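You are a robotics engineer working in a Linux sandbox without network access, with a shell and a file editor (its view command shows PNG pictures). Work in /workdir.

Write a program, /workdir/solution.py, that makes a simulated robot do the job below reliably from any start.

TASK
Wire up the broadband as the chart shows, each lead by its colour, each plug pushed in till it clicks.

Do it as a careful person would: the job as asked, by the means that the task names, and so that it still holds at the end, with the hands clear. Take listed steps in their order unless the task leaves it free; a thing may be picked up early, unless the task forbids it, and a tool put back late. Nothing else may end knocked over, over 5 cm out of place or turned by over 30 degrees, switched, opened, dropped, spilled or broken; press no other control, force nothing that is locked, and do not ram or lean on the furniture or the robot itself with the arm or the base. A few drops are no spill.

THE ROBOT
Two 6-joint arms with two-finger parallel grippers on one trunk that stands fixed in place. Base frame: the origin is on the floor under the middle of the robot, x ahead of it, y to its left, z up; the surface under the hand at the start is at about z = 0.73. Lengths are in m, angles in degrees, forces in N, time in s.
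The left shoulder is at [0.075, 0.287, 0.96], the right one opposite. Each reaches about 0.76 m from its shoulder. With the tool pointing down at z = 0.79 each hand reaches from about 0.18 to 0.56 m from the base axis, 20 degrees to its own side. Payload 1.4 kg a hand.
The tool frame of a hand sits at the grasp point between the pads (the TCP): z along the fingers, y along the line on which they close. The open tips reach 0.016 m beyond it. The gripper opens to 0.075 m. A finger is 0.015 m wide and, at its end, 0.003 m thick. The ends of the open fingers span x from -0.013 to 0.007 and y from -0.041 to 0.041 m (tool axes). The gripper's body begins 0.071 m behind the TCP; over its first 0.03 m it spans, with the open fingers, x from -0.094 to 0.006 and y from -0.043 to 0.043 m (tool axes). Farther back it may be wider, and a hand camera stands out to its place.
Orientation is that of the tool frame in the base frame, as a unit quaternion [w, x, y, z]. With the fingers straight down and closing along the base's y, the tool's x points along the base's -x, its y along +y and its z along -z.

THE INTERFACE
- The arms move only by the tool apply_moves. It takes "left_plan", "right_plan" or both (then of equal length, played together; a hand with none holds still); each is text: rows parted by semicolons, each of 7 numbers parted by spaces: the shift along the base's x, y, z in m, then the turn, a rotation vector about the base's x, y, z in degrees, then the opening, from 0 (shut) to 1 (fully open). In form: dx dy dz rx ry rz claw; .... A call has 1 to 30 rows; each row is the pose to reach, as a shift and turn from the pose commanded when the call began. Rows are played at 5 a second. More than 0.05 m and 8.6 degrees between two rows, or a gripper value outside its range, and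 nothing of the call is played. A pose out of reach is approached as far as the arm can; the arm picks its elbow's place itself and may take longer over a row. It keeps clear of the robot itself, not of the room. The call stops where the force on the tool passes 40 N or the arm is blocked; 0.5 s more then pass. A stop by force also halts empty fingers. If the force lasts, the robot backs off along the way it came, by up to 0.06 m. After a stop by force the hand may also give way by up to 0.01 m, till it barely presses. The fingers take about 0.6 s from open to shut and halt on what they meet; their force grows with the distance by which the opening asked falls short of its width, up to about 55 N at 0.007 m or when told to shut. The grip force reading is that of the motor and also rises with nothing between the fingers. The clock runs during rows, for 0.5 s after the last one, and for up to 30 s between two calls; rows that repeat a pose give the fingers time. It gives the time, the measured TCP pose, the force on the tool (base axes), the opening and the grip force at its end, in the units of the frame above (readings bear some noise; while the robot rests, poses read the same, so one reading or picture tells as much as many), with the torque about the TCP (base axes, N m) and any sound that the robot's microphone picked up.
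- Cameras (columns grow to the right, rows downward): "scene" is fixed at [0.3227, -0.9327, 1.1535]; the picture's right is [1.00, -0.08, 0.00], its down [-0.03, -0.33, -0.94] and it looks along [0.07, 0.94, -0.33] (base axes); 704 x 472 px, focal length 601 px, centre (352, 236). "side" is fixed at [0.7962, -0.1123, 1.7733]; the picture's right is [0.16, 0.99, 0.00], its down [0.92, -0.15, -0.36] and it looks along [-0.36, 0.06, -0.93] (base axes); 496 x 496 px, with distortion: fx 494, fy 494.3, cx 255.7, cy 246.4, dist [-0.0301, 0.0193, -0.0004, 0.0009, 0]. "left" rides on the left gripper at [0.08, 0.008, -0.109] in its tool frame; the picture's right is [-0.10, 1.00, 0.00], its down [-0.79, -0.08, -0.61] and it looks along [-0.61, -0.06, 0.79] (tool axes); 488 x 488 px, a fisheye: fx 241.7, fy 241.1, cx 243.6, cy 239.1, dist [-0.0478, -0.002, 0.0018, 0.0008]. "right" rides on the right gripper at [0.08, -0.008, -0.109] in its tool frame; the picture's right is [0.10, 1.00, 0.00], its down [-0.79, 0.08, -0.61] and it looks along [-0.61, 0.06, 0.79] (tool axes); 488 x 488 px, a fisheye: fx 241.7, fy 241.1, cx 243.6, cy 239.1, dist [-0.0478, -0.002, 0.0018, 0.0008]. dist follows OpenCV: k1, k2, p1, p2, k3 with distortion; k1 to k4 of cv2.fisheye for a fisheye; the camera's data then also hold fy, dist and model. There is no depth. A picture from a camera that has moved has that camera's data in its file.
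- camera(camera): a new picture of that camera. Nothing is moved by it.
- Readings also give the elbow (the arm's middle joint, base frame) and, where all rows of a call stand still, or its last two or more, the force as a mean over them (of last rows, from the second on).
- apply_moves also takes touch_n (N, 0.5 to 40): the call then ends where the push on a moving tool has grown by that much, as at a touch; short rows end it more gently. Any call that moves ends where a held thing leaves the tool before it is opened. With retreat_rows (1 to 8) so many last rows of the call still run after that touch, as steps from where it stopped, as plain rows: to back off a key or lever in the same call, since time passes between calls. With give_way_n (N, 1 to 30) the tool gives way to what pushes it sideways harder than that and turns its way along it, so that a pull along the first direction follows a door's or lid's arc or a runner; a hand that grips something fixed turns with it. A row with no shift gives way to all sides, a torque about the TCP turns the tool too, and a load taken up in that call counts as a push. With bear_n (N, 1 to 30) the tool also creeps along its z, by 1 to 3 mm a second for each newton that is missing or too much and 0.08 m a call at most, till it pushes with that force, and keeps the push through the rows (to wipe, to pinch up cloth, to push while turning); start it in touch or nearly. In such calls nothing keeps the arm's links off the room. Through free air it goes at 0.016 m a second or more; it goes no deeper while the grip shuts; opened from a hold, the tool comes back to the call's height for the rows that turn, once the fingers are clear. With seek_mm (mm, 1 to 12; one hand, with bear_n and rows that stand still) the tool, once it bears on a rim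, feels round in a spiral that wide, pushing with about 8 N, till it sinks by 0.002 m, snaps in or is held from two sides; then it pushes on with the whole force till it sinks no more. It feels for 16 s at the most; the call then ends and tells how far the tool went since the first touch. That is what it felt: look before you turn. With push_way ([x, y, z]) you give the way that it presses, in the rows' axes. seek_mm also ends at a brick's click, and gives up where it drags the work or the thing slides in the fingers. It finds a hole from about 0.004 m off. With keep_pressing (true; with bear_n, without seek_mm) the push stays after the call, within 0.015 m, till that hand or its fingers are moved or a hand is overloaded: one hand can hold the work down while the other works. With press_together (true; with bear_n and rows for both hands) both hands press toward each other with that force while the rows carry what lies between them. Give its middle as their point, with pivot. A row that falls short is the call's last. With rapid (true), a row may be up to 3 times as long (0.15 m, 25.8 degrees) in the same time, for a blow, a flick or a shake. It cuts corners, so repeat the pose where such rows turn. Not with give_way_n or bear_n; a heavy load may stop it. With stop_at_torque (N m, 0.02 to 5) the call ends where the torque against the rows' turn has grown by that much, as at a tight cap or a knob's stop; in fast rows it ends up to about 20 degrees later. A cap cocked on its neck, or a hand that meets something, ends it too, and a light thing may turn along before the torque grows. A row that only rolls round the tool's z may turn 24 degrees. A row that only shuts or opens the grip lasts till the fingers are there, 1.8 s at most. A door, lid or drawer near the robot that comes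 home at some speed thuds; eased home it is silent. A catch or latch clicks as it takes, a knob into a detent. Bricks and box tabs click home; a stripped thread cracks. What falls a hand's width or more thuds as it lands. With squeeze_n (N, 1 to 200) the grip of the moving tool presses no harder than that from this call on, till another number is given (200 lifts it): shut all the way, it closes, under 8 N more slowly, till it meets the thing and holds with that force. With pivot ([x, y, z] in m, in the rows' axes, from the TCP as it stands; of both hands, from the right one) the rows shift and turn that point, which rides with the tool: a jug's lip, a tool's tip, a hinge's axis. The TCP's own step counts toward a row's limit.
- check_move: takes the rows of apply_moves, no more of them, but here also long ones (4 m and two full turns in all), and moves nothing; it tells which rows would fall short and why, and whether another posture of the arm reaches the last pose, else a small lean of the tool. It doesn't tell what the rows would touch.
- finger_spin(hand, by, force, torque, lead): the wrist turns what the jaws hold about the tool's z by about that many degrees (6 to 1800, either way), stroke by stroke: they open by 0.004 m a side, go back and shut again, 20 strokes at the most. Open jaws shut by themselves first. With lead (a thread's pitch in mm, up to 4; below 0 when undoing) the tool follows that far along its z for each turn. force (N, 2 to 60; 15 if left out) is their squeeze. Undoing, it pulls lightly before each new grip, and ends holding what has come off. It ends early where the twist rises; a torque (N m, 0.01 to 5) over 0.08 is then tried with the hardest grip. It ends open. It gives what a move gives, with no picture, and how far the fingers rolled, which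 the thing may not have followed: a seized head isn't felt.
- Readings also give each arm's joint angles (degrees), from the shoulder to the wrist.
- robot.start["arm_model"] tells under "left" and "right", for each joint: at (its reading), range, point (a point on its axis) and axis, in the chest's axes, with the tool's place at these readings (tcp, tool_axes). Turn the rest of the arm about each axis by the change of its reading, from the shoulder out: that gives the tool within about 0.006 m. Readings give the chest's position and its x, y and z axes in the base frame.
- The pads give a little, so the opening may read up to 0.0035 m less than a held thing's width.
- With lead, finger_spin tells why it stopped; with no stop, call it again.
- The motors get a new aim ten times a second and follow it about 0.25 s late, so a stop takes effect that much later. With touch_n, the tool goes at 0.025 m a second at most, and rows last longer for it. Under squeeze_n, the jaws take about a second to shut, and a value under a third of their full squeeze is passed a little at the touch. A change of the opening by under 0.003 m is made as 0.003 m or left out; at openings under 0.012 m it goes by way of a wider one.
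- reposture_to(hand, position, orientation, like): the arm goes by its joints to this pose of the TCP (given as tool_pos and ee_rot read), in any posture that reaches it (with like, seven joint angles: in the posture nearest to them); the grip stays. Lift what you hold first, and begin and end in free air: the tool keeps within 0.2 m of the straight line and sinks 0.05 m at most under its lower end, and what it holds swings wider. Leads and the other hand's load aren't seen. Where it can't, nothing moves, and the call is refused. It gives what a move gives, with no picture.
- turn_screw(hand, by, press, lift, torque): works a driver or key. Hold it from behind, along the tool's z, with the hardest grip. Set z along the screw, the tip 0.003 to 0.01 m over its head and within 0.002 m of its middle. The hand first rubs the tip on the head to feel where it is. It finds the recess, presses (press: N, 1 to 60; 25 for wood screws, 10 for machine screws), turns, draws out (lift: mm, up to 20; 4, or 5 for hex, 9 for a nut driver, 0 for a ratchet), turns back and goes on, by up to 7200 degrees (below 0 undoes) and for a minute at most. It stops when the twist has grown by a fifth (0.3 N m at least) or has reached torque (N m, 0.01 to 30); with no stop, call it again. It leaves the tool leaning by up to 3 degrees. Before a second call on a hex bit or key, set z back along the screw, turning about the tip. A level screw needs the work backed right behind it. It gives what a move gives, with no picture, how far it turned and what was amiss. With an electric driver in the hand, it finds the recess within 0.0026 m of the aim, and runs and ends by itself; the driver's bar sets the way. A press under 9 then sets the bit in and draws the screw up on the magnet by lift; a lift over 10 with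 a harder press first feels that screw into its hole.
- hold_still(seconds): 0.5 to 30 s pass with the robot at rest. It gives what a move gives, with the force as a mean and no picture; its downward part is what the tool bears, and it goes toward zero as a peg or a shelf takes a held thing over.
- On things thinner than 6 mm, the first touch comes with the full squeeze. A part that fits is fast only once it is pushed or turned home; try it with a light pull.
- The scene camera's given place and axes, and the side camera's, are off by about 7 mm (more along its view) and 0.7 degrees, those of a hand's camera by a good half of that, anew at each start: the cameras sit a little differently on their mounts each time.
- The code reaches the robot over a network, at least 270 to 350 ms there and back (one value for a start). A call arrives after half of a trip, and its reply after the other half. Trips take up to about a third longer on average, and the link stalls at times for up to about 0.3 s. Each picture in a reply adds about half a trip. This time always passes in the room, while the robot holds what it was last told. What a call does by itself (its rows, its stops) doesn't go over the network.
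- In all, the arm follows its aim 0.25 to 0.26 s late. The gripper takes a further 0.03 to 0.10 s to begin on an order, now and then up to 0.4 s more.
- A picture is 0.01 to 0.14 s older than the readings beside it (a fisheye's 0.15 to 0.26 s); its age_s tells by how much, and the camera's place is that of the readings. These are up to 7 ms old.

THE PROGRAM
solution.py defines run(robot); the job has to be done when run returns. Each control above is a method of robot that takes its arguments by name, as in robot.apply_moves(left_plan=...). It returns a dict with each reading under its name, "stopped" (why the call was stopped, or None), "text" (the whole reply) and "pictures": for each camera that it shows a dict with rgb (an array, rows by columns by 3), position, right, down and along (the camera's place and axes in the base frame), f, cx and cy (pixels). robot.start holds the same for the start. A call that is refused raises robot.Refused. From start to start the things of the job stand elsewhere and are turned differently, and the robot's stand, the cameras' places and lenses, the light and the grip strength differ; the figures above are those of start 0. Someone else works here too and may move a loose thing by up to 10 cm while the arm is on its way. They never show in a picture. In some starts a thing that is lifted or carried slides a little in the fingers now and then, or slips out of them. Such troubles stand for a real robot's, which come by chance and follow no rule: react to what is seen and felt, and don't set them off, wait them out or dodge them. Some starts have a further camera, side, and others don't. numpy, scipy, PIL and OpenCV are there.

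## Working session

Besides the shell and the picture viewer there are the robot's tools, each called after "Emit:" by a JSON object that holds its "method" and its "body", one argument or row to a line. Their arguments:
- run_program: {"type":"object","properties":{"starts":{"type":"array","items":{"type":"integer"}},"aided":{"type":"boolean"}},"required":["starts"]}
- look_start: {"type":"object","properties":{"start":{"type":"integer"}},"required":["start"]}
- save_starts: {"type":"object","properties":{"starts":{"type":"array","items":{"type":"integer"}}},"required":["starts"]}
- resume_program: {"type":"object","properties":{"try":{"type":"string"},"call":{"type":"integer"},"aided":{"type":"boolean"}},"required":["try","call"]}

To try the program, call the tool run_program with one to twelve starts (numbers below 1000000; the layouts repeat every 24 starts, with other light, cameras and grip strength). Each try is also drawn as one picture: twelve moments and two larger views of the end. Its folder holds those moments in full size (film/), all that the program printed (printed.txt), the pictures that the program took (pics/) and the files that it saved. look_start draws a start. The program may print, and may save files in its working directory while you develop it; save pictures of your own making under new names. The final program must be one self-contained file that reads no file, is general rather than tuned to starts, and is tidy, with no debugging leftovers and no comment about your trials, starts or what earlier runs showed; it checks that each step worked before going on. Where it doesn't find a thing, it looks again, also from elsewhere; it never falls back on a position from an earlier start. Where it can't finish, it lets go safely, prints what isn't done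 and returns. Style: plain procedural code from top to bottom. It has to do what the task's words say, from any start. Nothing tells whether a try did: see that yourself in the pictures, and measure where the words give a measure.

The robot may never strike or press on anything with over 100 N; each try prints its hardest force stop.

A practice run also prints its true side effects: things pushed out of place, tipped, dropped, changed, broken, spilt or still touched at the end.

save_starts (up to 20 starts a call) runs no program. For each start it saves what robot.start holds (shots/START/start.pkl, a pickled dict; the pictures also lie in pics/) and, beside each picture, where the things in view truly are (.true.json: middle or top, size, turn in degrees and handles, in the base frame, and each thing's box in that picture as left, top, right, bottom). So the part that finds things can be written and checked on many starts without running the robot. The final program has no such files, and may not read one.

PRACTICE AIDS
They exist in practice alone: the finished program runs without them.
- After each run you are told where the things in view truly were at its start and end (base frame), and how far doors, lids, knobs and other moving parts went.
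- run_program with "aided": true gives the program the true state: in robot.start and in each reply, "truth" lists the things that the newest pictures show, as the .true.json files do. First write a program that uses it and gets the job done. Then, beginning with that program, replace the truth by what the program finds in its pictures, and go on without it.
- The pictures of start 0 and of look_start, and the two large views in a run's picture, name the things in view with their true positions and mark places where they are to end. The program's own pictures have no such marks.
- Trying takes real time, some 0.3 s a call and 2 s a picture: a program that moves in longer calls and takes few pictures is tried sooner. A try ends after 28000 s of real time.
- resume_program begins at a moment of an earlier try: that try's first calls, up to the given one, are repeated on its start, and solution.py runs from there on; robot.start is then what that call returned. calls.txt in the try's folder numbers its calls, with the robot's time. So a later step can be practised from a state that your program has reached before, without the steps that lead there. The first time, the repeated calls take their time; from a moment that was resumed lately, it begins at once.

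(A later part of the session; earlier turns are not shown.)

View /workdir/view/a.png

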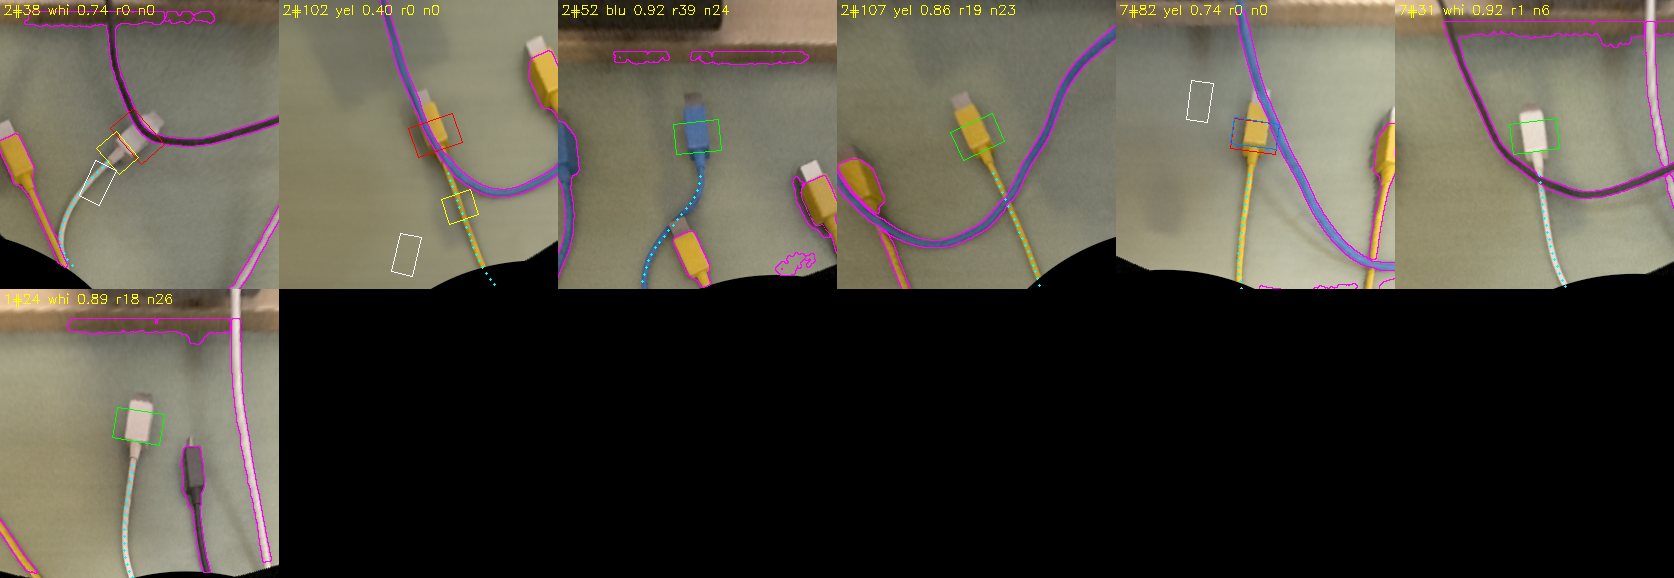

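```bash
cd /workdir && wc -l src/*.py dev/*.py && cat src/00_head.py src/01_const.py src/02_board.py && cat src/10_geom.py
```

```text
    16 src/00_head.py
    29 src/01_const.py
    47 src/02_board.py
    26 src/03_font.py
   119 src/10_geom.py
    70 src/20_hand.py
   176 src/30_board.py
    48 src/40_arm.py
   171 src/50_plugs.py
    72 src/55_held.py
   142 src/60_rig.py
    93 src/70_order.py
   385 src/80_work.py
  1394 dev/_lib.py
    27 dev/arm.py
    63 dev/ba.py
    29 dev/base0.py
     9 dev/build.py
    43 dev/camlib.py
    16 dev/common.py
    27 dev/draw_layouts.py
    37 dev/e1.py
    20 dev/e2.py
    25 dev/e3.py
    89 dev/e4.py
    36 dev/e5.py
    29 dev/e6.py
     9 dev/g1.py
    28 dev/gripba.py
    71 dev/gripba2.py
    22 dev/hd2.py
    27 dev/held_data.py
    84 dev/hooks.py
    11 dev/layouts.py
    14 dev/mont.py
     7 dev/plugdata.py
    30 dev/t_board.py
    25 dev/t_free.py
    25 dev/t_fric.py
     5 dev/t_h2.py
    21 dev/t_h3.py
    21 dev/t_held.py
    10 dev/t_k.py
    10 dev/t_k2.py
     9 dev/t_k3.py
    14 dev/t_order.py
    18 dev/t_plugs.py
     8 dev/t_reach.py
    30 dev/tex.py
     7 dev/v2.py
     9 dev/views.py
  3753 total
"""Wires up the broadband: five leads, ten plugs, each pushed home in the socket that the chart gives it.

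Lengths are in mm, angles in degrees and poses are 4 x 4 matrices. The arms' readings are some degrees off, so
every picture of a hand camera is matched with a model of the board that carries the devices, and all aiming
is done in the board's frame: x into the sockets, y to the left, z up, the origin on the table.
"""
import collections
import functools
import itertools
from types import SimpleNamespace

import cv2
import numpy as np
from scipy.ndimage import gaussian_filter1d
from scipy.spatial.transform import Rotation

# The hand, in its tool frame. Of each pair the second entry is the finger on the robot's outer side.
SIDE = {'left': 1, 'right': -1}
LENS_RADIUS = 250
FINGER_TIP = 15.1
FINGER_HEIGHTS = (12, 0, -13, -26, -40, -50, -60)
FINGER_THICKNESS = ((2.63, 4.72, 7.31, 13.0, 18.8, 23.3, 25.2), (3.89, 5.9, 8.39, 13.9, 19.7, 23.7, 23.8))
FINGER_GAP = (0.31, 1.41)
FINGER_FRONT = ((-13.0, 10), (-23.4, -5), (-32.6, -20), (-42.4, -35))
WRIST_X, WRIST_RADIUS = -41.0, 27.8
HAND_BODY = [[x, y, z] for x in (8, -60) for y in (-48, 48) for z in (-62, -95)]
HAND_WRIST = [[-35, y, z] for y in (-30, 30) for z in (-90, -150)]

BOARD_NEAR = (560, -40, 730)
GRID = 0.5
JOINTS = [0, 1, 3, 4, 5, 6]
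PLUG_LEVEL = 7
FULL_OPENING = 75
BENT_ELBOW = 28
ROUNDING = 0.4
STIFFNESS = np.array([80, 80, 80, 10, 10, 10])
HAND_BALLS = [[80, 0, -109, 24], [-41, 0, -150, 40], [-41, 0, -230, 50]] + [[x, y, -85, 15] for x in (-8, -45, -80) for y in (-35, 35)]
STAND_FRONT, STAND_TOP, LEFT_BOUND = 205, 90, 500
CRUISE = 100
PLAYS = (16, 9)
PAD_GIVE = 1.0
PITCHES = (36, 39, 42, 33, 45, 30, 48, 51)
AIMS = (0, 0, 2, -2)
FORCES = (22, 28)
WOOD_TINT = np.array([0.2, 0.15])
# The board and its devices as rounded boxes: x from, x to, y from, y to, z from, z to, edge radius.
BOXES = {
    'board': (-2.2, 197.5, -405, 405, 0, 12, 0),
    'TELEPHONE': (0, 119, 262.5, 377.5, 12.4, 74, 5.5),
    'ROUTER': (0, 129.3, 49.8, 240.2, 12.4, 74, 5.5),
    'FIBRE': (102, 191.6, -87, 22.2, 12.2, 74, 3.6),
    'DRIVE': (0, 129.3, -232.4, -118.3, 12.2, 74, 4.2),
    'BACKUP': (0, 126.3, -377.2, -263, 12.8, 74, 3.6),
}
DARK_DEVICES = ('TELEPHONE', 'ROUTER', 'DRIVE')
# Sockets by device and label: kind and y. All are at one height.
SOCKETS = {
    ('TELEPHONE', 'LINE'): ('RJ45', 320, 46),
    ('ROUTER', 'PHONE'): ('RJ45', 203, 46),
    ('ROUTER', 'WAN'): ('RJ45', 145, 46),
    ('ROUTER', 'LAN'): ('RJ45', 87, 46),
    ('FIBRE', 'LAN'): ('RJ45', -5.3, 46),
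    ('FIBRE', 'POWER'): ('barrel', -59.3, 46),
    ('DRIVE', 'LAN'): ('RJ45', -147.2, 46),
    ('DRIVE', 'USB'): ('USB-C', -203.2, 46),
    ('BACKUP', '12 V'): ('barrel', -292, 46),
    ('BACKUP', 'USB'): ('USB-A', -348, 46),
}
HOLES = {'RJ45': (12.9, 8.9), 'barrel': (6.7, 6.7), 'USB-C': (9.4, 3.4), 'USB-A': (13.3, 5.9)}
# Printed words: device, face, text, y, z on a front or x on a top, and type size.
PRINT = [(d, 'front', t, y+0.2, 63.4, {'LINE':11.45,'LAN':11.45,'POWER':10.9}.get(t,11.1)) for (d, t), (k, y, z) in SOCKETS.items()] + [
    (d, 'top', t, y+0.2, BOXES[d][0] + 11.3, {'PHONE': 11.4, 'POWER': 10.7,'USB':13.5,'12 V':13.6}.get(t, 14.1)) for (d, t), (k, y, z) in SOCKETS.items()] + [
    ('TELEPHONE', 'top', 'TELEPHONE', 320.2, 35.6, 11.45), ('ROUTER', 'top', 'ROUTER', 145.1, 35.6, 16.85), ('FIBRE', 'top', 'FIBRE', -31.7, 137.6, 20.8),
    ('DRIVE', 'top', 'DRIVE', -175.1, 35.6, 21.05), ('BACKUP', 'top', 'BACKUP', -319.9, 35.6, 16.2)]

# Plugs, in their own frame (x ahead, the origin in the body's front face): the body's width and height,
# then the nose's length, width and height.
PLUGS = {'RJ45': (15, 13, 12, 11.7, 7.7), 'barrel': (12, 12, 9.5, 5.5, 5.5),
         'USB-A': (16, 10, 8, 12.1, 4.7), 'USB-C': (13, 9, 6.5, 8.2, 2.4)}
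BODY, BOOT = 27.5, 11
# The chart: each lead's colour and its two sockets.
CHART = {
    'red': (('TELEPHONE', 'LINE'), ('ROUTER', 'PHONE')),
    'yellow': (('ROUTER', 'WAN'), ('FIBRE', 'LAN')),
    'blue': (('ROUTER', 'LAN'), ('DRIVE', 'LAN')),
    'black': (('FIBRE', 'POWER'), ('BACKUP', '12 V')),
    'white': (('DRIVE', 'USB'), ('BACKUP', 'USB')),
}
COLOUR = {socket: colour for colour, ends in CHART.items() for socket in ends}
MATE = {socket: mate for a, b in CHART.values() for socket, mate in ((a, b), (b, a))}
SEAT = 0.8
CORD, CORD_SPAN = 385, 290

# ---------------------------------------------------------------- geometry and pictures

def pose(position=(0, 0, 0), turn=(0, 0, 0)):
    """Pose from a position and a rotation vector."""
    out = np.eye(4)
    out[:3, :3] = cv2.Rodrigues(np.radians(np.array(turn, float)))[0]
    out[:3, 3] = position
    return out


def turn_of(frame):
    return Rotation.from_matrix(frame[:3, :3]).as_rotvec(degrees=True)


def inverse(frame):
    return np.linalg.inv(frame)


def carry(frame, points):
    return np.asarray(points, float) @ frame[:3, :3].T + frame[:3, 3]


def unit(vectors):
    return vectors / (np.linalg.norm(vectors, axis=-1, keepdims=True) + 1e-12)


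def nudged(frame, step, pivot=None):
    """The frame shifted by step[:3] and turned by step[3:] about the pivot (its own origin if none is given)."""
    pivot = frame[:3, 3] if pivot is None else pivot
    return pose(pivot + step[:3], step[3:]) @ pose(-pivot) @ frame


def lens(picture, points):
    """Pixels of points given in a fisheye camera's own frame."""
    x, y, z = points[..., 0], points[..., 1], points[..., 2]
    radius = np.sqrt(x * x + y * y) + 1e-9
    angle = np.minimum(np.arctan2(radius, z), 1.5)
    k, square = [float(v) for v in picture['dist']], angle * angle
    scale = angle * (1 + square * (k[0] + square * (k[1] + square * (k[2] + square * k[3])))) / radius
    return np.stack([picture['f'] * scale * x + picture['cx'], picture['fy'] * scale * y + picture['cy']], -1)


def project(picture, camera, points):
    return lens(picture, (np.asarray(points, float) - camera[:3, 3]) @ camera[:3, :3])


def rays(picture, pixels):
    """Unit rays, in the camera's own frame, through the pixels."""
    x = (pixels[..., 0] - picture['cx']) / picture['f']
    y = (pixels[..., 1] - picture['cy']) / picture['fy']
    radius = np.hypot(x, y) + 1e-9
    k, angle = picture['dist'], radius
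    for _ in range(6):
        square = angle * angle
        angle = radius / (1 + square * (k[0] + square * (k[1] + square * (k[2] + square * k[3]))))
    return np.stack([np.sin(angle) * x / radius, np.sin(angle) * y / radius, np.cos(angle)], -1)


def sample(image, pixels, how=cv2.INTER_LINEAR):
    """Image values at a two-dimensional array of pixels; zero outside the image."""
    return cv2.remap(image, pixels.astype(np.float32), None, how)


def blurred(image, sigma):
    return cv2.GaussianBlur(image, (0, 0), sigma)


def disc(radius):
    return cv2.getStructuringElement(cv2.MORPH_ELLIPSE, (2 * int(round(radius)) + 1,) * 2)


def prepared(picture):
    """The picture with the forms of it that the searches below work on."""
    rgb = picture['rgb'].astype(np.float32)
    rows, columns = np.indices(rgb.shape[:2])
    inside = np.hypot(columns - picture['cx'], rows - picture['cy']) < LENS_RADIUS
    log = np.log(blurred(rgb, 0.8) + 12)
    tint = np.dstack([log.mean(2), log[..., 0] - log[..., 1], log[..., 1] - log[..., 2]])
    return dict(picture, colour=rgb, grey=rgb.mean(2), tint=tint, inside=inside)


def peak_offset(before, at, after):
    """Where the parabola through three neighbouring values has its top."""
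    return np.clip(0.5 * (before - after) / np.minimum(before - 2 * at + after, -1e-9), -1, 1)


def find_edges(picture, camera, points, tangents, reach, image, signed):
    """Looks across each model edge for the strongest step; gives its pixel, the normal and the step's size."""
    pixels = project(picture, camera, points)
    along = unit(project(picture, camera, points + 0.1 * tangents) - pixels)
    normals = np.stack([along[:, 1], -along[:, 0]], 1)
    offsets = np.arange(-reach - 1, reach + 1.01, 0.25)
    lines = pixels[:, None] + normals[:, None] * offsets[:, None]
    profile = sum(sample(image, lines + side * along[:, None], cv2.INTER_CUBIC) for side in (-1, 0, 1)) / 3
    profile = profile.reshape(len(points), len(offsets), -1)
    level = np.sqrt(np.abs(profile[:, 8:] + profile[:, :-8]).mean(2) + 10)
    change = profile[:, 8:] - profile[:, :-8]
    if signed:
        step = change.mean(2) / level
    else:
        step = np.sqrt(change.mean(2) ** 2 + 6 * change.var(2)) / level
    best, index = step.argmax(1), np.arange(len(points))
    inner = np.clip(best, 1, step.shape[1] - 2)
    offset = offsets[4:-4][inner] + 0.25 * peak_offset(*(step[index, inner + k] for k in (-1, 0, 1)))
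    return pixels + normals * offset[:, None], normals, np.where(best == inner, step[index, inner], 0)


def solve(residuals, start, spread, softness, rounds=6):
    """Robust least squares, with a prior of the given spread about zero; also gives the covariance."""
    values, prior = np.array(start, float), np.diag(1 / np.square(np.array(spread, float)))
    for _ in range(rounds):
        errors = residuals(values)
        slopes = np.array([residuals(values + 0.01 * e) - errors for e in np.eye(len(values))]).T / 0.01
        weighted = slopes.T / (1 + (errors / softness) ** 2)
        information = weighted @ slopes + prior
        values = values - np.linalg.solve(information, weighted @ errors + prior @ values)
    return values, np.linalg.inv(information)
```

```bash
cd /workdir && cat src/80_work.py
```

```text
# ---------------------------------------------------------------- reach and room

def grasp_pose(plug, pitch, yaw=0):
    """The tool astride a plug's body, with its fingertips level with the plug's underside if that lies flat."""
    lowest = 7 * abs(np.sin(np.radians(pitch))) + FINGER_TIP * np.cos(np.radians(pitch))
    tool = pose(middle_of(plug), (0, 0, heading_of(plug) + yaw)) @ pose((-min(8.5, pitch / 3), 0, 0)) @ tilted(pitch)
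    tool[2, 3] = lowest
    return tool


def room_for(rig, hand, tool, width):
    """The joints' margin at a pose of the tool; below zero also where the hand would meet something fixed."""
    fingers = [[x, side * (width / 2 + out), z, 1] for side in (1, -1)
               for x, out, z in ((7, 2, 14), (-8, 2, 14), (7, 8, -13), (-23, 4, -5), (-33, 4, -20), (7, 19, -40), (-45, 4, -40), (-58, 4, -60))]
    balls = np.array(fingers + HAND_BALLS)
    middles, radii = carry(tool, balls[:, :3]), balls[:, 3]
    boxes = np.array(list(BOXES.values()))[:, :6].reshape(-1, 1, 3, 2)
    gaps = np.linalg.norm(middles - np.clip(middles, boxes[..., 0], boxes[..., 1]), axis=2).min(0)
    stand = (carry(board_pose(rig.errors), middles)[:, 0] - radii < STAND_FRONT) & (middles[:, 2] - radii < STAND_TOP)
    if (gaps < radii).any() or (middles[:, 1] + radii > LEFT_BOUND).any() or stand.any() or (middles[:, 2] < radii - 3).any():
        return -1
    return reading_for(rig, hand, tool)[1]


def plan_grasp(rig, plug, kind, goal, pitches, yaw=0):
    """A hand and a pitch with which a lying plug can be taken and brought to the goal; None if there is none."""
    for least in (8, 3):
        for pitch in pitches:
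            tool, width = grasp_pose(plug, pitch, yaw), PLUGS[kind][0]
            margins = {hand: min(room_for(rig, hand, tool, width + PLAYS[0]), room_for(rig, hand, goal @ inverse(plug) @ tool, width)) for hand in SIDE}
            able = [hand for hand in SIDE if margins[hand] > least]
            if able:
                return max(able, key=lambda hand: margins[hand] + 10 * (hand == rig.active)), pitch
    return None


def rise(rig, hand, level=CRUISE):
    tool = tool_now(rig, hand)
    if tool[2, 3] < level - 15:
        move(rig, hand, pose((0, 0, level - tool[2, 3])) @ tool, pace=20)
    tool = tool_now(rig, hand)
    if tool[0, 3] > 30 and tool[2, 3] < 170:
        move(rig, hand, pose((-25 - tool[0, 3], 0, 0)) @ tool)


def ahead_of_base(rig, x):
    return x - board_pose(rig.errors)[0, 3]


def park(rig, hand):
    rise(rig, hand, 150)
    move(rig, hand, pose((ahead_of_base(rig, 350), 370 * SIDE[hand], 220)) @ tilted(15), pace=48)


def take_turn(rig, hand):
    """Gives the room over the table to this hand."""
    if rig.active not in (None, hand):
        park(rig, rig.active)
    rig.active = hand


def at_height(tool, level):
    return pose((0, 0, level - tool[2, 3])) @ tool


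# ---------------------------------------------------------------- finding the plugs

def survey(rig, job):
    """Looks the table over and gives each open socket a lying plug of its colour."""
    sightings, number = [], job.surveys
    job.surveys += 1
    colours = sorted({COLOUR[socket] for socket in SOCKETS if socket not in job.seated})
    for hand in sorted(SIDE, key=lambda hand: hand != rig.active):
        take_turn(rig, hand)
        rise(rig, hand)
        rig.openings[hand] = FULL_OPENING
        for y in SIDE[hand] * (np.array([100, 330]) + (0, -50, 30)[number % 3]):
            move(rig, hand, pose((ahead_of_base(rig, (400, 450, 370)[number % 3]), y, 185)) @ tilted(20), pace=48)
            table = table_map(look(rig, hand), [-160, y], [170, 200], 1.0)
            for colour in colours:
                kinds = [SOCKETS[socket][0] for socket in CHART[colour]]
                sightings += [(score - abs(middle_of(plug)[1] - y) / 3000, colour, plug, scores[-1] - scores[0])
                              for score, _, plug, scores in find_plugs(table, colour, list(dict.fromkeys(kinds))) if score > 0.5]
    for colour in colours:
        found, sockets = [], [socket for socket in CHART[colour] if socket not in job.seated]
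        for _, _, plug, width in sorted((seen for seen in sightings if seen[1] == colour), key=lambda seen: -seen[0]):
            if len(found) < len(sockets) and all(np.linalg.norm(middle_of(plug) - middle_of(other)) > 15 for other, _ in found):
                found.append((plug, width))
        found.sort(key=lambda seen: seen[1] if colour == 'white' else -seen[0][1, 3])
        for socket in sockets:
            job.plugs.pop(socket, None)
        job.plugs.update(zip(sockets, (plug for plug, _ in found)))


def inspect(rig, job, socket, hand):
    """Looks straight down on a socket's plug and notes where it lies; gives the map, or None if it isn't there."""
    take_turn(rig, hand)
    rise(rig, hand)
    rig.openings[hand] = 50
    for _ in range(3):
        x, y, _ = expected = middle_of(job.plugs[socket])
        tools = [pose((min(x + ahead, 0), min(y, 430), CRUISE + 10)) @ tilted(pitch) for ahead, pitch in ((70, 0), (50, 0), (45, 8), (20, 12), (-20, 20))]
        move(rig, hand, next((tool for tool in tools if room_for(rig, hand, tool, 50) > 3), tools[-1]), pace=45)
        table = table_map(look(rig, hand), expected, [150, 150], 0.7)
        mate = job.plugs.get(MATE[socket])
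        found = [(np.linalg.norm(middle_of(plug) - expected) - 100 * score, plug)
                 for score, _, plug, _ in find_plugs(table, COLOUR[socket], [SOCKETS[socket][0]])
                 if score > 0.42 and (mate is None or np.linalg.norm(middle_of(plug) - middle_of(mate)) > 12)]
        if not found:
            return None
        job.plugs[socket] = min(found, key=lambda seen: seen[0])[1]
        if np.linalg.norm(middle_of(job.plugs[socket]) - expected) < 30:
            break
    return table


# ---------------------------------------------------------------- taking and shifting a plug

def holds(rig, hand, width):
    return abs(read_width(rig, hand) + PAD_GIVE - width) < 0.8


def set_astride(rig, hand, tool, opening):
    """Comes down to a pose of the tool, always the same way so that the joints' friction stays the same, and grips."""
    take_turn(rig, hand)
    rise(rig, hand)
    rig.openings[hand] = opening
    move(rig, hand, at_height(tool, CRUISE), pace=45)
    look(rig, hand)
    for height in (25, 9, -1.5):
        move(rig, hand, pose((0, 0, height)) @ tool, pace=20)
    set_grip(rig, hand, 0)


def seat_in_hand(rig, hand, plug):
    """The pose in the tool's frame of a plug that has just been gripped with the fingertips on the table."""
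    tool = tool_now(rig, hand)
    tool[2, 3] -= np.clip(carry(tool, [[7, 0, FINGER_TIP], [-8, 0, FINGER_TIP]])[:, 2].min(), -3, 1)
    held = inverse(tool) @ plug
    return pose((held[0, 3], 0, held[2, 3])) @ inverse(tilted(np.degrees(np.arctan2(-tool[:2, 2] @ unit(tool[:2, 0]), -tool[2, 2]))))


def let_go(rig, hand):
    set_grip(rig, hand, read_width(rig, hand) + 13)
    tool = tool_now(rig, hand)
    move(rig, hand, at_height(pose((-15 * (tool[0, 3] > -40), 0, 0)) @ tool, max(CRUISE, tool[2, 3])), pace=15)


def lay_down(rig, hand, tool):
    """Lowers the held plug till the tool has this pose, and lets go."""
    rise(rig, hand)
    move(rig, hand, at_height(tool, CRUISE), pace=25)
    for height in (12, 0):
        move(rig, hand, pose((0, 0, height)) @ tool, pace=15)
    let_go(rig, hand)


def steps_round(lengths):
    return [pose((length * np.cos(way), length * np.sin(way), 0)) for length in lengths for way in np.radians(range(0, 360, 30))]


def strain(job, socket, plug):
    """How far a plug at this pose would have to drag its lead's other end."""
    mate = socket_pose(MATE[socket]) if MATE[socket] in job.seated else job.plugs.get(MATE[socket], plug)
    return max(np.linalg.norm(boot_of(plug) - boot_of(mate)) - CORD_SPAN, 0)


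def way_out(rig, job, socket, hand, tool, table, room):
    """The shift along the table that takes a gripped plug out from under other cords before it is lifted."""
    plug, (width, _, nose, *_) = job.plugs[socket], PLUGS[SOCKETS[socket][0]]

    def worth(step):
        halfway = pose(step[:3, 3] / 2) @ plug
        return (min(room_about(table, room, step @ plug, -BODY, nose, width), 9) - np.linalg.norm(step[:3, 3]) / 12
                - strain(job, socket, step @ plug) / 5 - 6 * (room_about(table, room, halfway, -22, -6, width + 6) < 1))

    return next(step for step in sorted([np.eye(4)] + steps_round((15, 28, 42)), key=lambda step: -worth(step))
                if not step[:3, 3].any() or room_for(rig, hand, step @ tool, width) > 1)


def shifts(job, socket, table, room, high_room):
    """Ways to shift a plug along the table, the best first: where to grip, how thick it is there, how high to keep the
    fingertips, where to take that place, and where the plug then lies. It is gripped by its body, nose, boot or cord."""
    plug, kind = job.plugs[socket], SOCKETS[socket][0]
    width, _, nose, nose_width, _ = PLUGS[kind]
    holds = [(plug, width, 0, 0), (plug, width, 5.5, 2), (plug @ pose((-20, 0, 0)), 7, 0, 2), (plug @ pose((17, 0, 0)), width, 0, 3)]
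    holds += [(lying(kind, *place, heading), 4.4, 0, 3 + index / 3)
              for index, (place, heading) in enumerate(zip(*cord_behind(table, COLOUR[socket], plug))) if index % 2 and index < 16]
    options = []
    for hold, thickness, lift, cost in holds:
        free = room_about(table, high_room if lift else room, hold, -BODY / 2 - 9, -BODY / 2 + 9, thickness + PLAYS[1] + 8)
        covered = lift and room_about(table, room, plug, -BODY, 0, width - 4) < 1
        cost += 25 * (free < 1 or covered) - min(free, 6) / 2
        for step in steps_round((25, 45, 70, 100)):
            goal, length = step @ hold, np.linalg.norm(step[:3, 3])
            if thickness > 5:
                goal = lying(kind, *middle_of(goal)[:2], heading_of(hold) - np.clip(heading_of(hold) - np.clip(heading_of(hold), -25, 25), -90, 90))
                spot = goal @ inverse(hold) @ plug
            elif step[:2, 3] @ hold[:2, 0] < -0.4 * length:
                trail = unit(middle_of(plug) - middle_of(goal))[:2]
                spot = lying(kind, *(middle_of(goal)[:2] + trail * np.linalg.norm(middle_of(plug) - middle_of(hold))),
                             np.degrees(np.arctan2(trail[1], trail[0])))
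            else:
                continue
            crossing = min(room_about(table, high_room, pose(step[:3, 3] * part) @ hold, -BODY / 2 - 5, -BODY / 2 + 5, thickness + 6) for part in (0.33, 0.67, 1))
            gain = min(room_about(table, room, spot, -BODY - 4, nose, width + PLAYS[1] + 8), 14)
            options.append((cost + length / 15 + 8 * (crossing < 1) - 1.5 * gain + 20 * (gain < 1) + strain(job, socket, spot) / 3,
                            hold, thickness, lift, goal, spot))
    return [option[1:] for option in sorted(options, key=lambda option: option[0])]


def shift_plug(rig, job, socket, table, room):
    """Shifts a plug that is covered, hemmed in or out of reach to where it can be taken."""
    kind = SOCKETS[socket][0]
    hanging = [colour for colour, ends in CHART.items() if job.seated & set(ends)]
    options = shifts(job, socket, table, room, clearance(table, hanging, COLOUR[socket], job.plugs[socket]))
    for final in (True, False):
        for hold, thickness, lift, goal, spot in options[:120]:
            if final and not any(min(room_for(rig, hand, grasp_pose(spot, 40), 40), room_for(rig, hand, socket_pose(socket) @ inverse(spot) @ grasp_pose(spot, 40), 15)) > 3 for hand in SIDE):
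                continue
            for yaw in (0, 180):
                plan = plan_grasp(rig, hold, kind, goal, (14, 0, 28), yaw)
                if plan:
                    hand, tool = plan[0], pose((0, 0, lift)) @ grasp_pose(hold, plan[1], yaw)
                    set_astride(rig, hand, tool, thickness + PLAYS[1] + 2)
                    gripped = read_width(rig, hand) > 1.5
                    if gripped:
                        move(rig, hand, pose((0, 0, 4)) @ goal @ inverse(hold) @ tool, pace=10)
                        job.plugs[socket] = spot
                    let_go(rig, hand)
                    return 'shifted' if gripped else 'not gripped'
    return 'out of reach'


# ---------------------------------------------------------------- pushing home

def press(rig, hand, socket, step, force):
    """Moves the held plug by the step, pushes it straight ahead (below zero: pulls) with up to the force and eases off.
    The joints are springs, so each is led beyond its place by just what its share of the push bends it.
    Gives whether a click was heard."""
    model, angles = rig.models[hand], np.array(rig.reading[hand + '_joint angles'])[JOINTS]
    tool, axes = tool_now(rig, hand), board_pose(rig.errors)[:3, :3]
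    slopes = arm_pose(model, angles + offsets_of(rig.errors, hand))[1]
    lever = axes @ (socket_pose(socket)[:3, 3] - tool[:3, 3])
    torques = np.sign(force) * (np.degrees(slopes[:3]).T @ axes[:, 0] + slopes[3:].T @ np.cross(lever, axes[:, 0])) / 1000
    here = reading_for(rig, hand, tool)[0]
    ahead, aside = (difference(reading_for(rig, hand, pose(part * np.array(step)) @ tool)[0], here)[:3] for part in ([1, 0, 0], [0, 1, 1]))
    top = abs(force)
    forces = np.r_[0, 0, 0.5, 1, 2, 3, np.arange(4.5, top, 2.5), top, np.arange(top - 3.7, 0, -3.7), 0, 0]
    start = arm_pose(model, angles)[0]
    stopped = play(rig, hand, [difference(pose(aside + ahead * min((row + 1) / 10, 1)) @ arm_pose(model, angles + np.degrees(push * torques / STIFFNESS))[0], start)
                               for row, push in enumerate(forces)])
    text = rig.reading['text']
    if stopped:
        play(rig, hand, np.zeros((5, 6)))
        text += '\n' + rig.reading['text']
    return any(line.startswith('heard') and ('snap' in line or 'click' in line) for line in text.splitlines())


def nose_at(rig, hand, socket, held):
    """Where the held plug's tip is, from the middle of the socket's mouth."""
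    return carry(inverse(socket_pose(socket)) @ tool_now(rig, hand) @ held, [PLUGS[SOCKETS[socket][0]][2] - SEAT, 0, 0])


def push_home(rig, hand, socket, held):
    """Brings the held plug before its socket, aims and pushes; again a little off the aim if it misses the mouth."""
    kind, home = SOCKETS[socket][0], socket_pose(socket)
    width, _, nose, *_ = PLUGS[kind]

    def tool_at(gap, up=0, dip=0):
        return home @ pose((SEAT - nose - gap, 0, up), (0, dip, 0)) @ inverse(held)

    over = at_height(tool_at(35, 0, 20), CRUISE)
    for x in sorted({min(over[0, 3], -40), over[0, 3]}):
        if move(rig, hand, pose((x - over[0, 3], 0, 0)) @ over, pace=25):
            return False
    gripped = held
    for attempt, up in enumerate(AIMS):
        if move(rig, hand, tool_at(35, -3, 20), pace=15) or not holds(rig, hand, width):
            return False
        view = look(rig, hand)
        tool = tool_now(rig, hand)
        fitted, score = fit_held(view, kind, tool @ gripped, 0.4 if attempt else 0.8)
        change = inverse(tool @ gripped) @ fitted
        slipped = score > 4 and (attempt or abs(carry(change, [nose, 0, 0])[2]) > 1.6 or abs(turn_of(change)[1]) > 3.5)
        held = gripped @ change if slipped else gripped
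        if room_for(rig, hand, tool_at(SEAT - nose), width) < 0:
            return False
        for gap in (16, 10, 6, 3.5):
            if move(rig, hand, tool_at(gap, up), pace=15):
                return False
            if gap < 16:
                look(rig, hand)
                miss = nose_at(rig, hand, socket, held) - [0, 0, up]
                if gap < 10 and np.linalg.norm(miss[1:]) < 0.9:
                    break
        if press(rig, hand, socket, [nose - SEAT, 0, 0] - miss, FORCES[0]) or press(rig, hand, socket, [0, 0, 0], FORCES[1]):
            return True
        depth = nose_at(rig, hand, socket, held)[0]
        if depth > 2:
            press(rig, hand, socket, [-depth - 5, 0, 0], -16)
        if depth > nose - 3.5 and attempt:
            break
    move(rig, hand, tool_at(35), pace=15)
    return False


def stands_out(view, socket):
    """How far out of its socket a plug seems to stand, and how plainly it shows."""
    steps = np.outer(np.arange(-9, 3.1, 0.25), [1, 0, 0])
    plug, score = fit_from_behind(view, SOCKETS[socket][0], socket_pose(socket), steps, 0.2)
    return socket_pose(socket)[0, 3] - plug[0, 3], score


def note_seated(job, socket):
    job.seated.add(socket)
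    job.plugs.pop(socket, None)
    if MATE[socket] in job.plugs:
        job.plugs[MATE[socket]] = towed(job.plugs[MATE[socket]], socket_pose(socket))


def wire(rig, job, socket):
    """One try at bringing a socket's plug home; gives how it ended."""
    kind = SOCKETS[socket][0]
    width = PLUGS[kind][0]
    plan = plan_grasp(rig, job.plugs[socket], kind, socket_pose(socket), PITCHES)
    table = inspect(rig, job, socket, plan[0] if plan else 'left' if job.plugs[socket][1, 3] > 0 else 'right')
    if table is None:
        return 'lost'
    plug = job.plugs[socket]
    room = clearance(table, CHART, COLOUR[socket], plug)
    plan = plan_grasp(rig, plug, kind, socket_pose(socket), PITCHES)
    plays = [play for play in PLAYS if room_about(table, room, plug, -BODY + 1, -5, width + play + 8) > 1]
    job.visits[socket] += 1
    if not plan or (not plays and job.visits[socket] % 4):
        return shift_plug(rig, job, socket, table, room)
    hand, tool = plan[0], grasp_pose(plug, plan[1])
    set_astride(rig, hand, tool, width + max(plays, default=PLAYS[1]))
    if not holds(rig, hand, width):
        mistaken = MATE[socket] in job.plugs and holds(rig, hand, PLUGS[SOCKETS[MATE[socket]][0]][0])
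        if mistaken:
            job.plugs[socket], job.plugs[MATE[socket]] = job.plugs[MATE[socket]], plug
        let_go(rig, hand)
        return 'mistaken' if mistaken else 'not gripped'
    held = seat_in_hand(rig, hand, plug)
    step = way_out(rig, job, socket, hand, tool, table, room)
    if step[:3, 3].any():
        move(rig, hand, pose((0, 0, 4)) @ step @ tool, pace=10)
    job.plugs[socket] = step @ plug
    rise(rig, hand)
    if not push_home(rig, hand, socket, held):
        if read_width(rig, hand) < 3:
            let_go(rig, hand)
            return 'lost'
        lay_down(rig, hand, step @ tool)
        return 'no click'
    let_go(rig, hand)
    stands_out(look(rig, hand), socket)
    note_seated(job, socket)
    return 'home'


def run(robot):
    rig = new_rig(robot)
    job = SimpleNamespace(plugs={}, seated=set(), setbacks=collections.Counter(), visits=collections.Counter(), surveys=0)
    for hand in ('right', 'left'):
        take_turn(rig, hand)
        calibrate(rig, hand)
    work(rig, job)


def work(rig, job):
    outcome = None
    for _ in range(26):
        if len(job.seated) == len(SOCKETS) or job.surveys > 3:
            break
        if outcome == 'lost' or not job.plugs:
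            survey(rig, job)
        order = best_order(job.plugs, job.seated, job.setbacks)[1]
        if order:
            outcome = wire(rig, job, order[0])
            job.setbacks[order[0]] += 2 * (outcome not in ('home', 'shifted', 'mistaken'))
    park(rig, rig.active)
```

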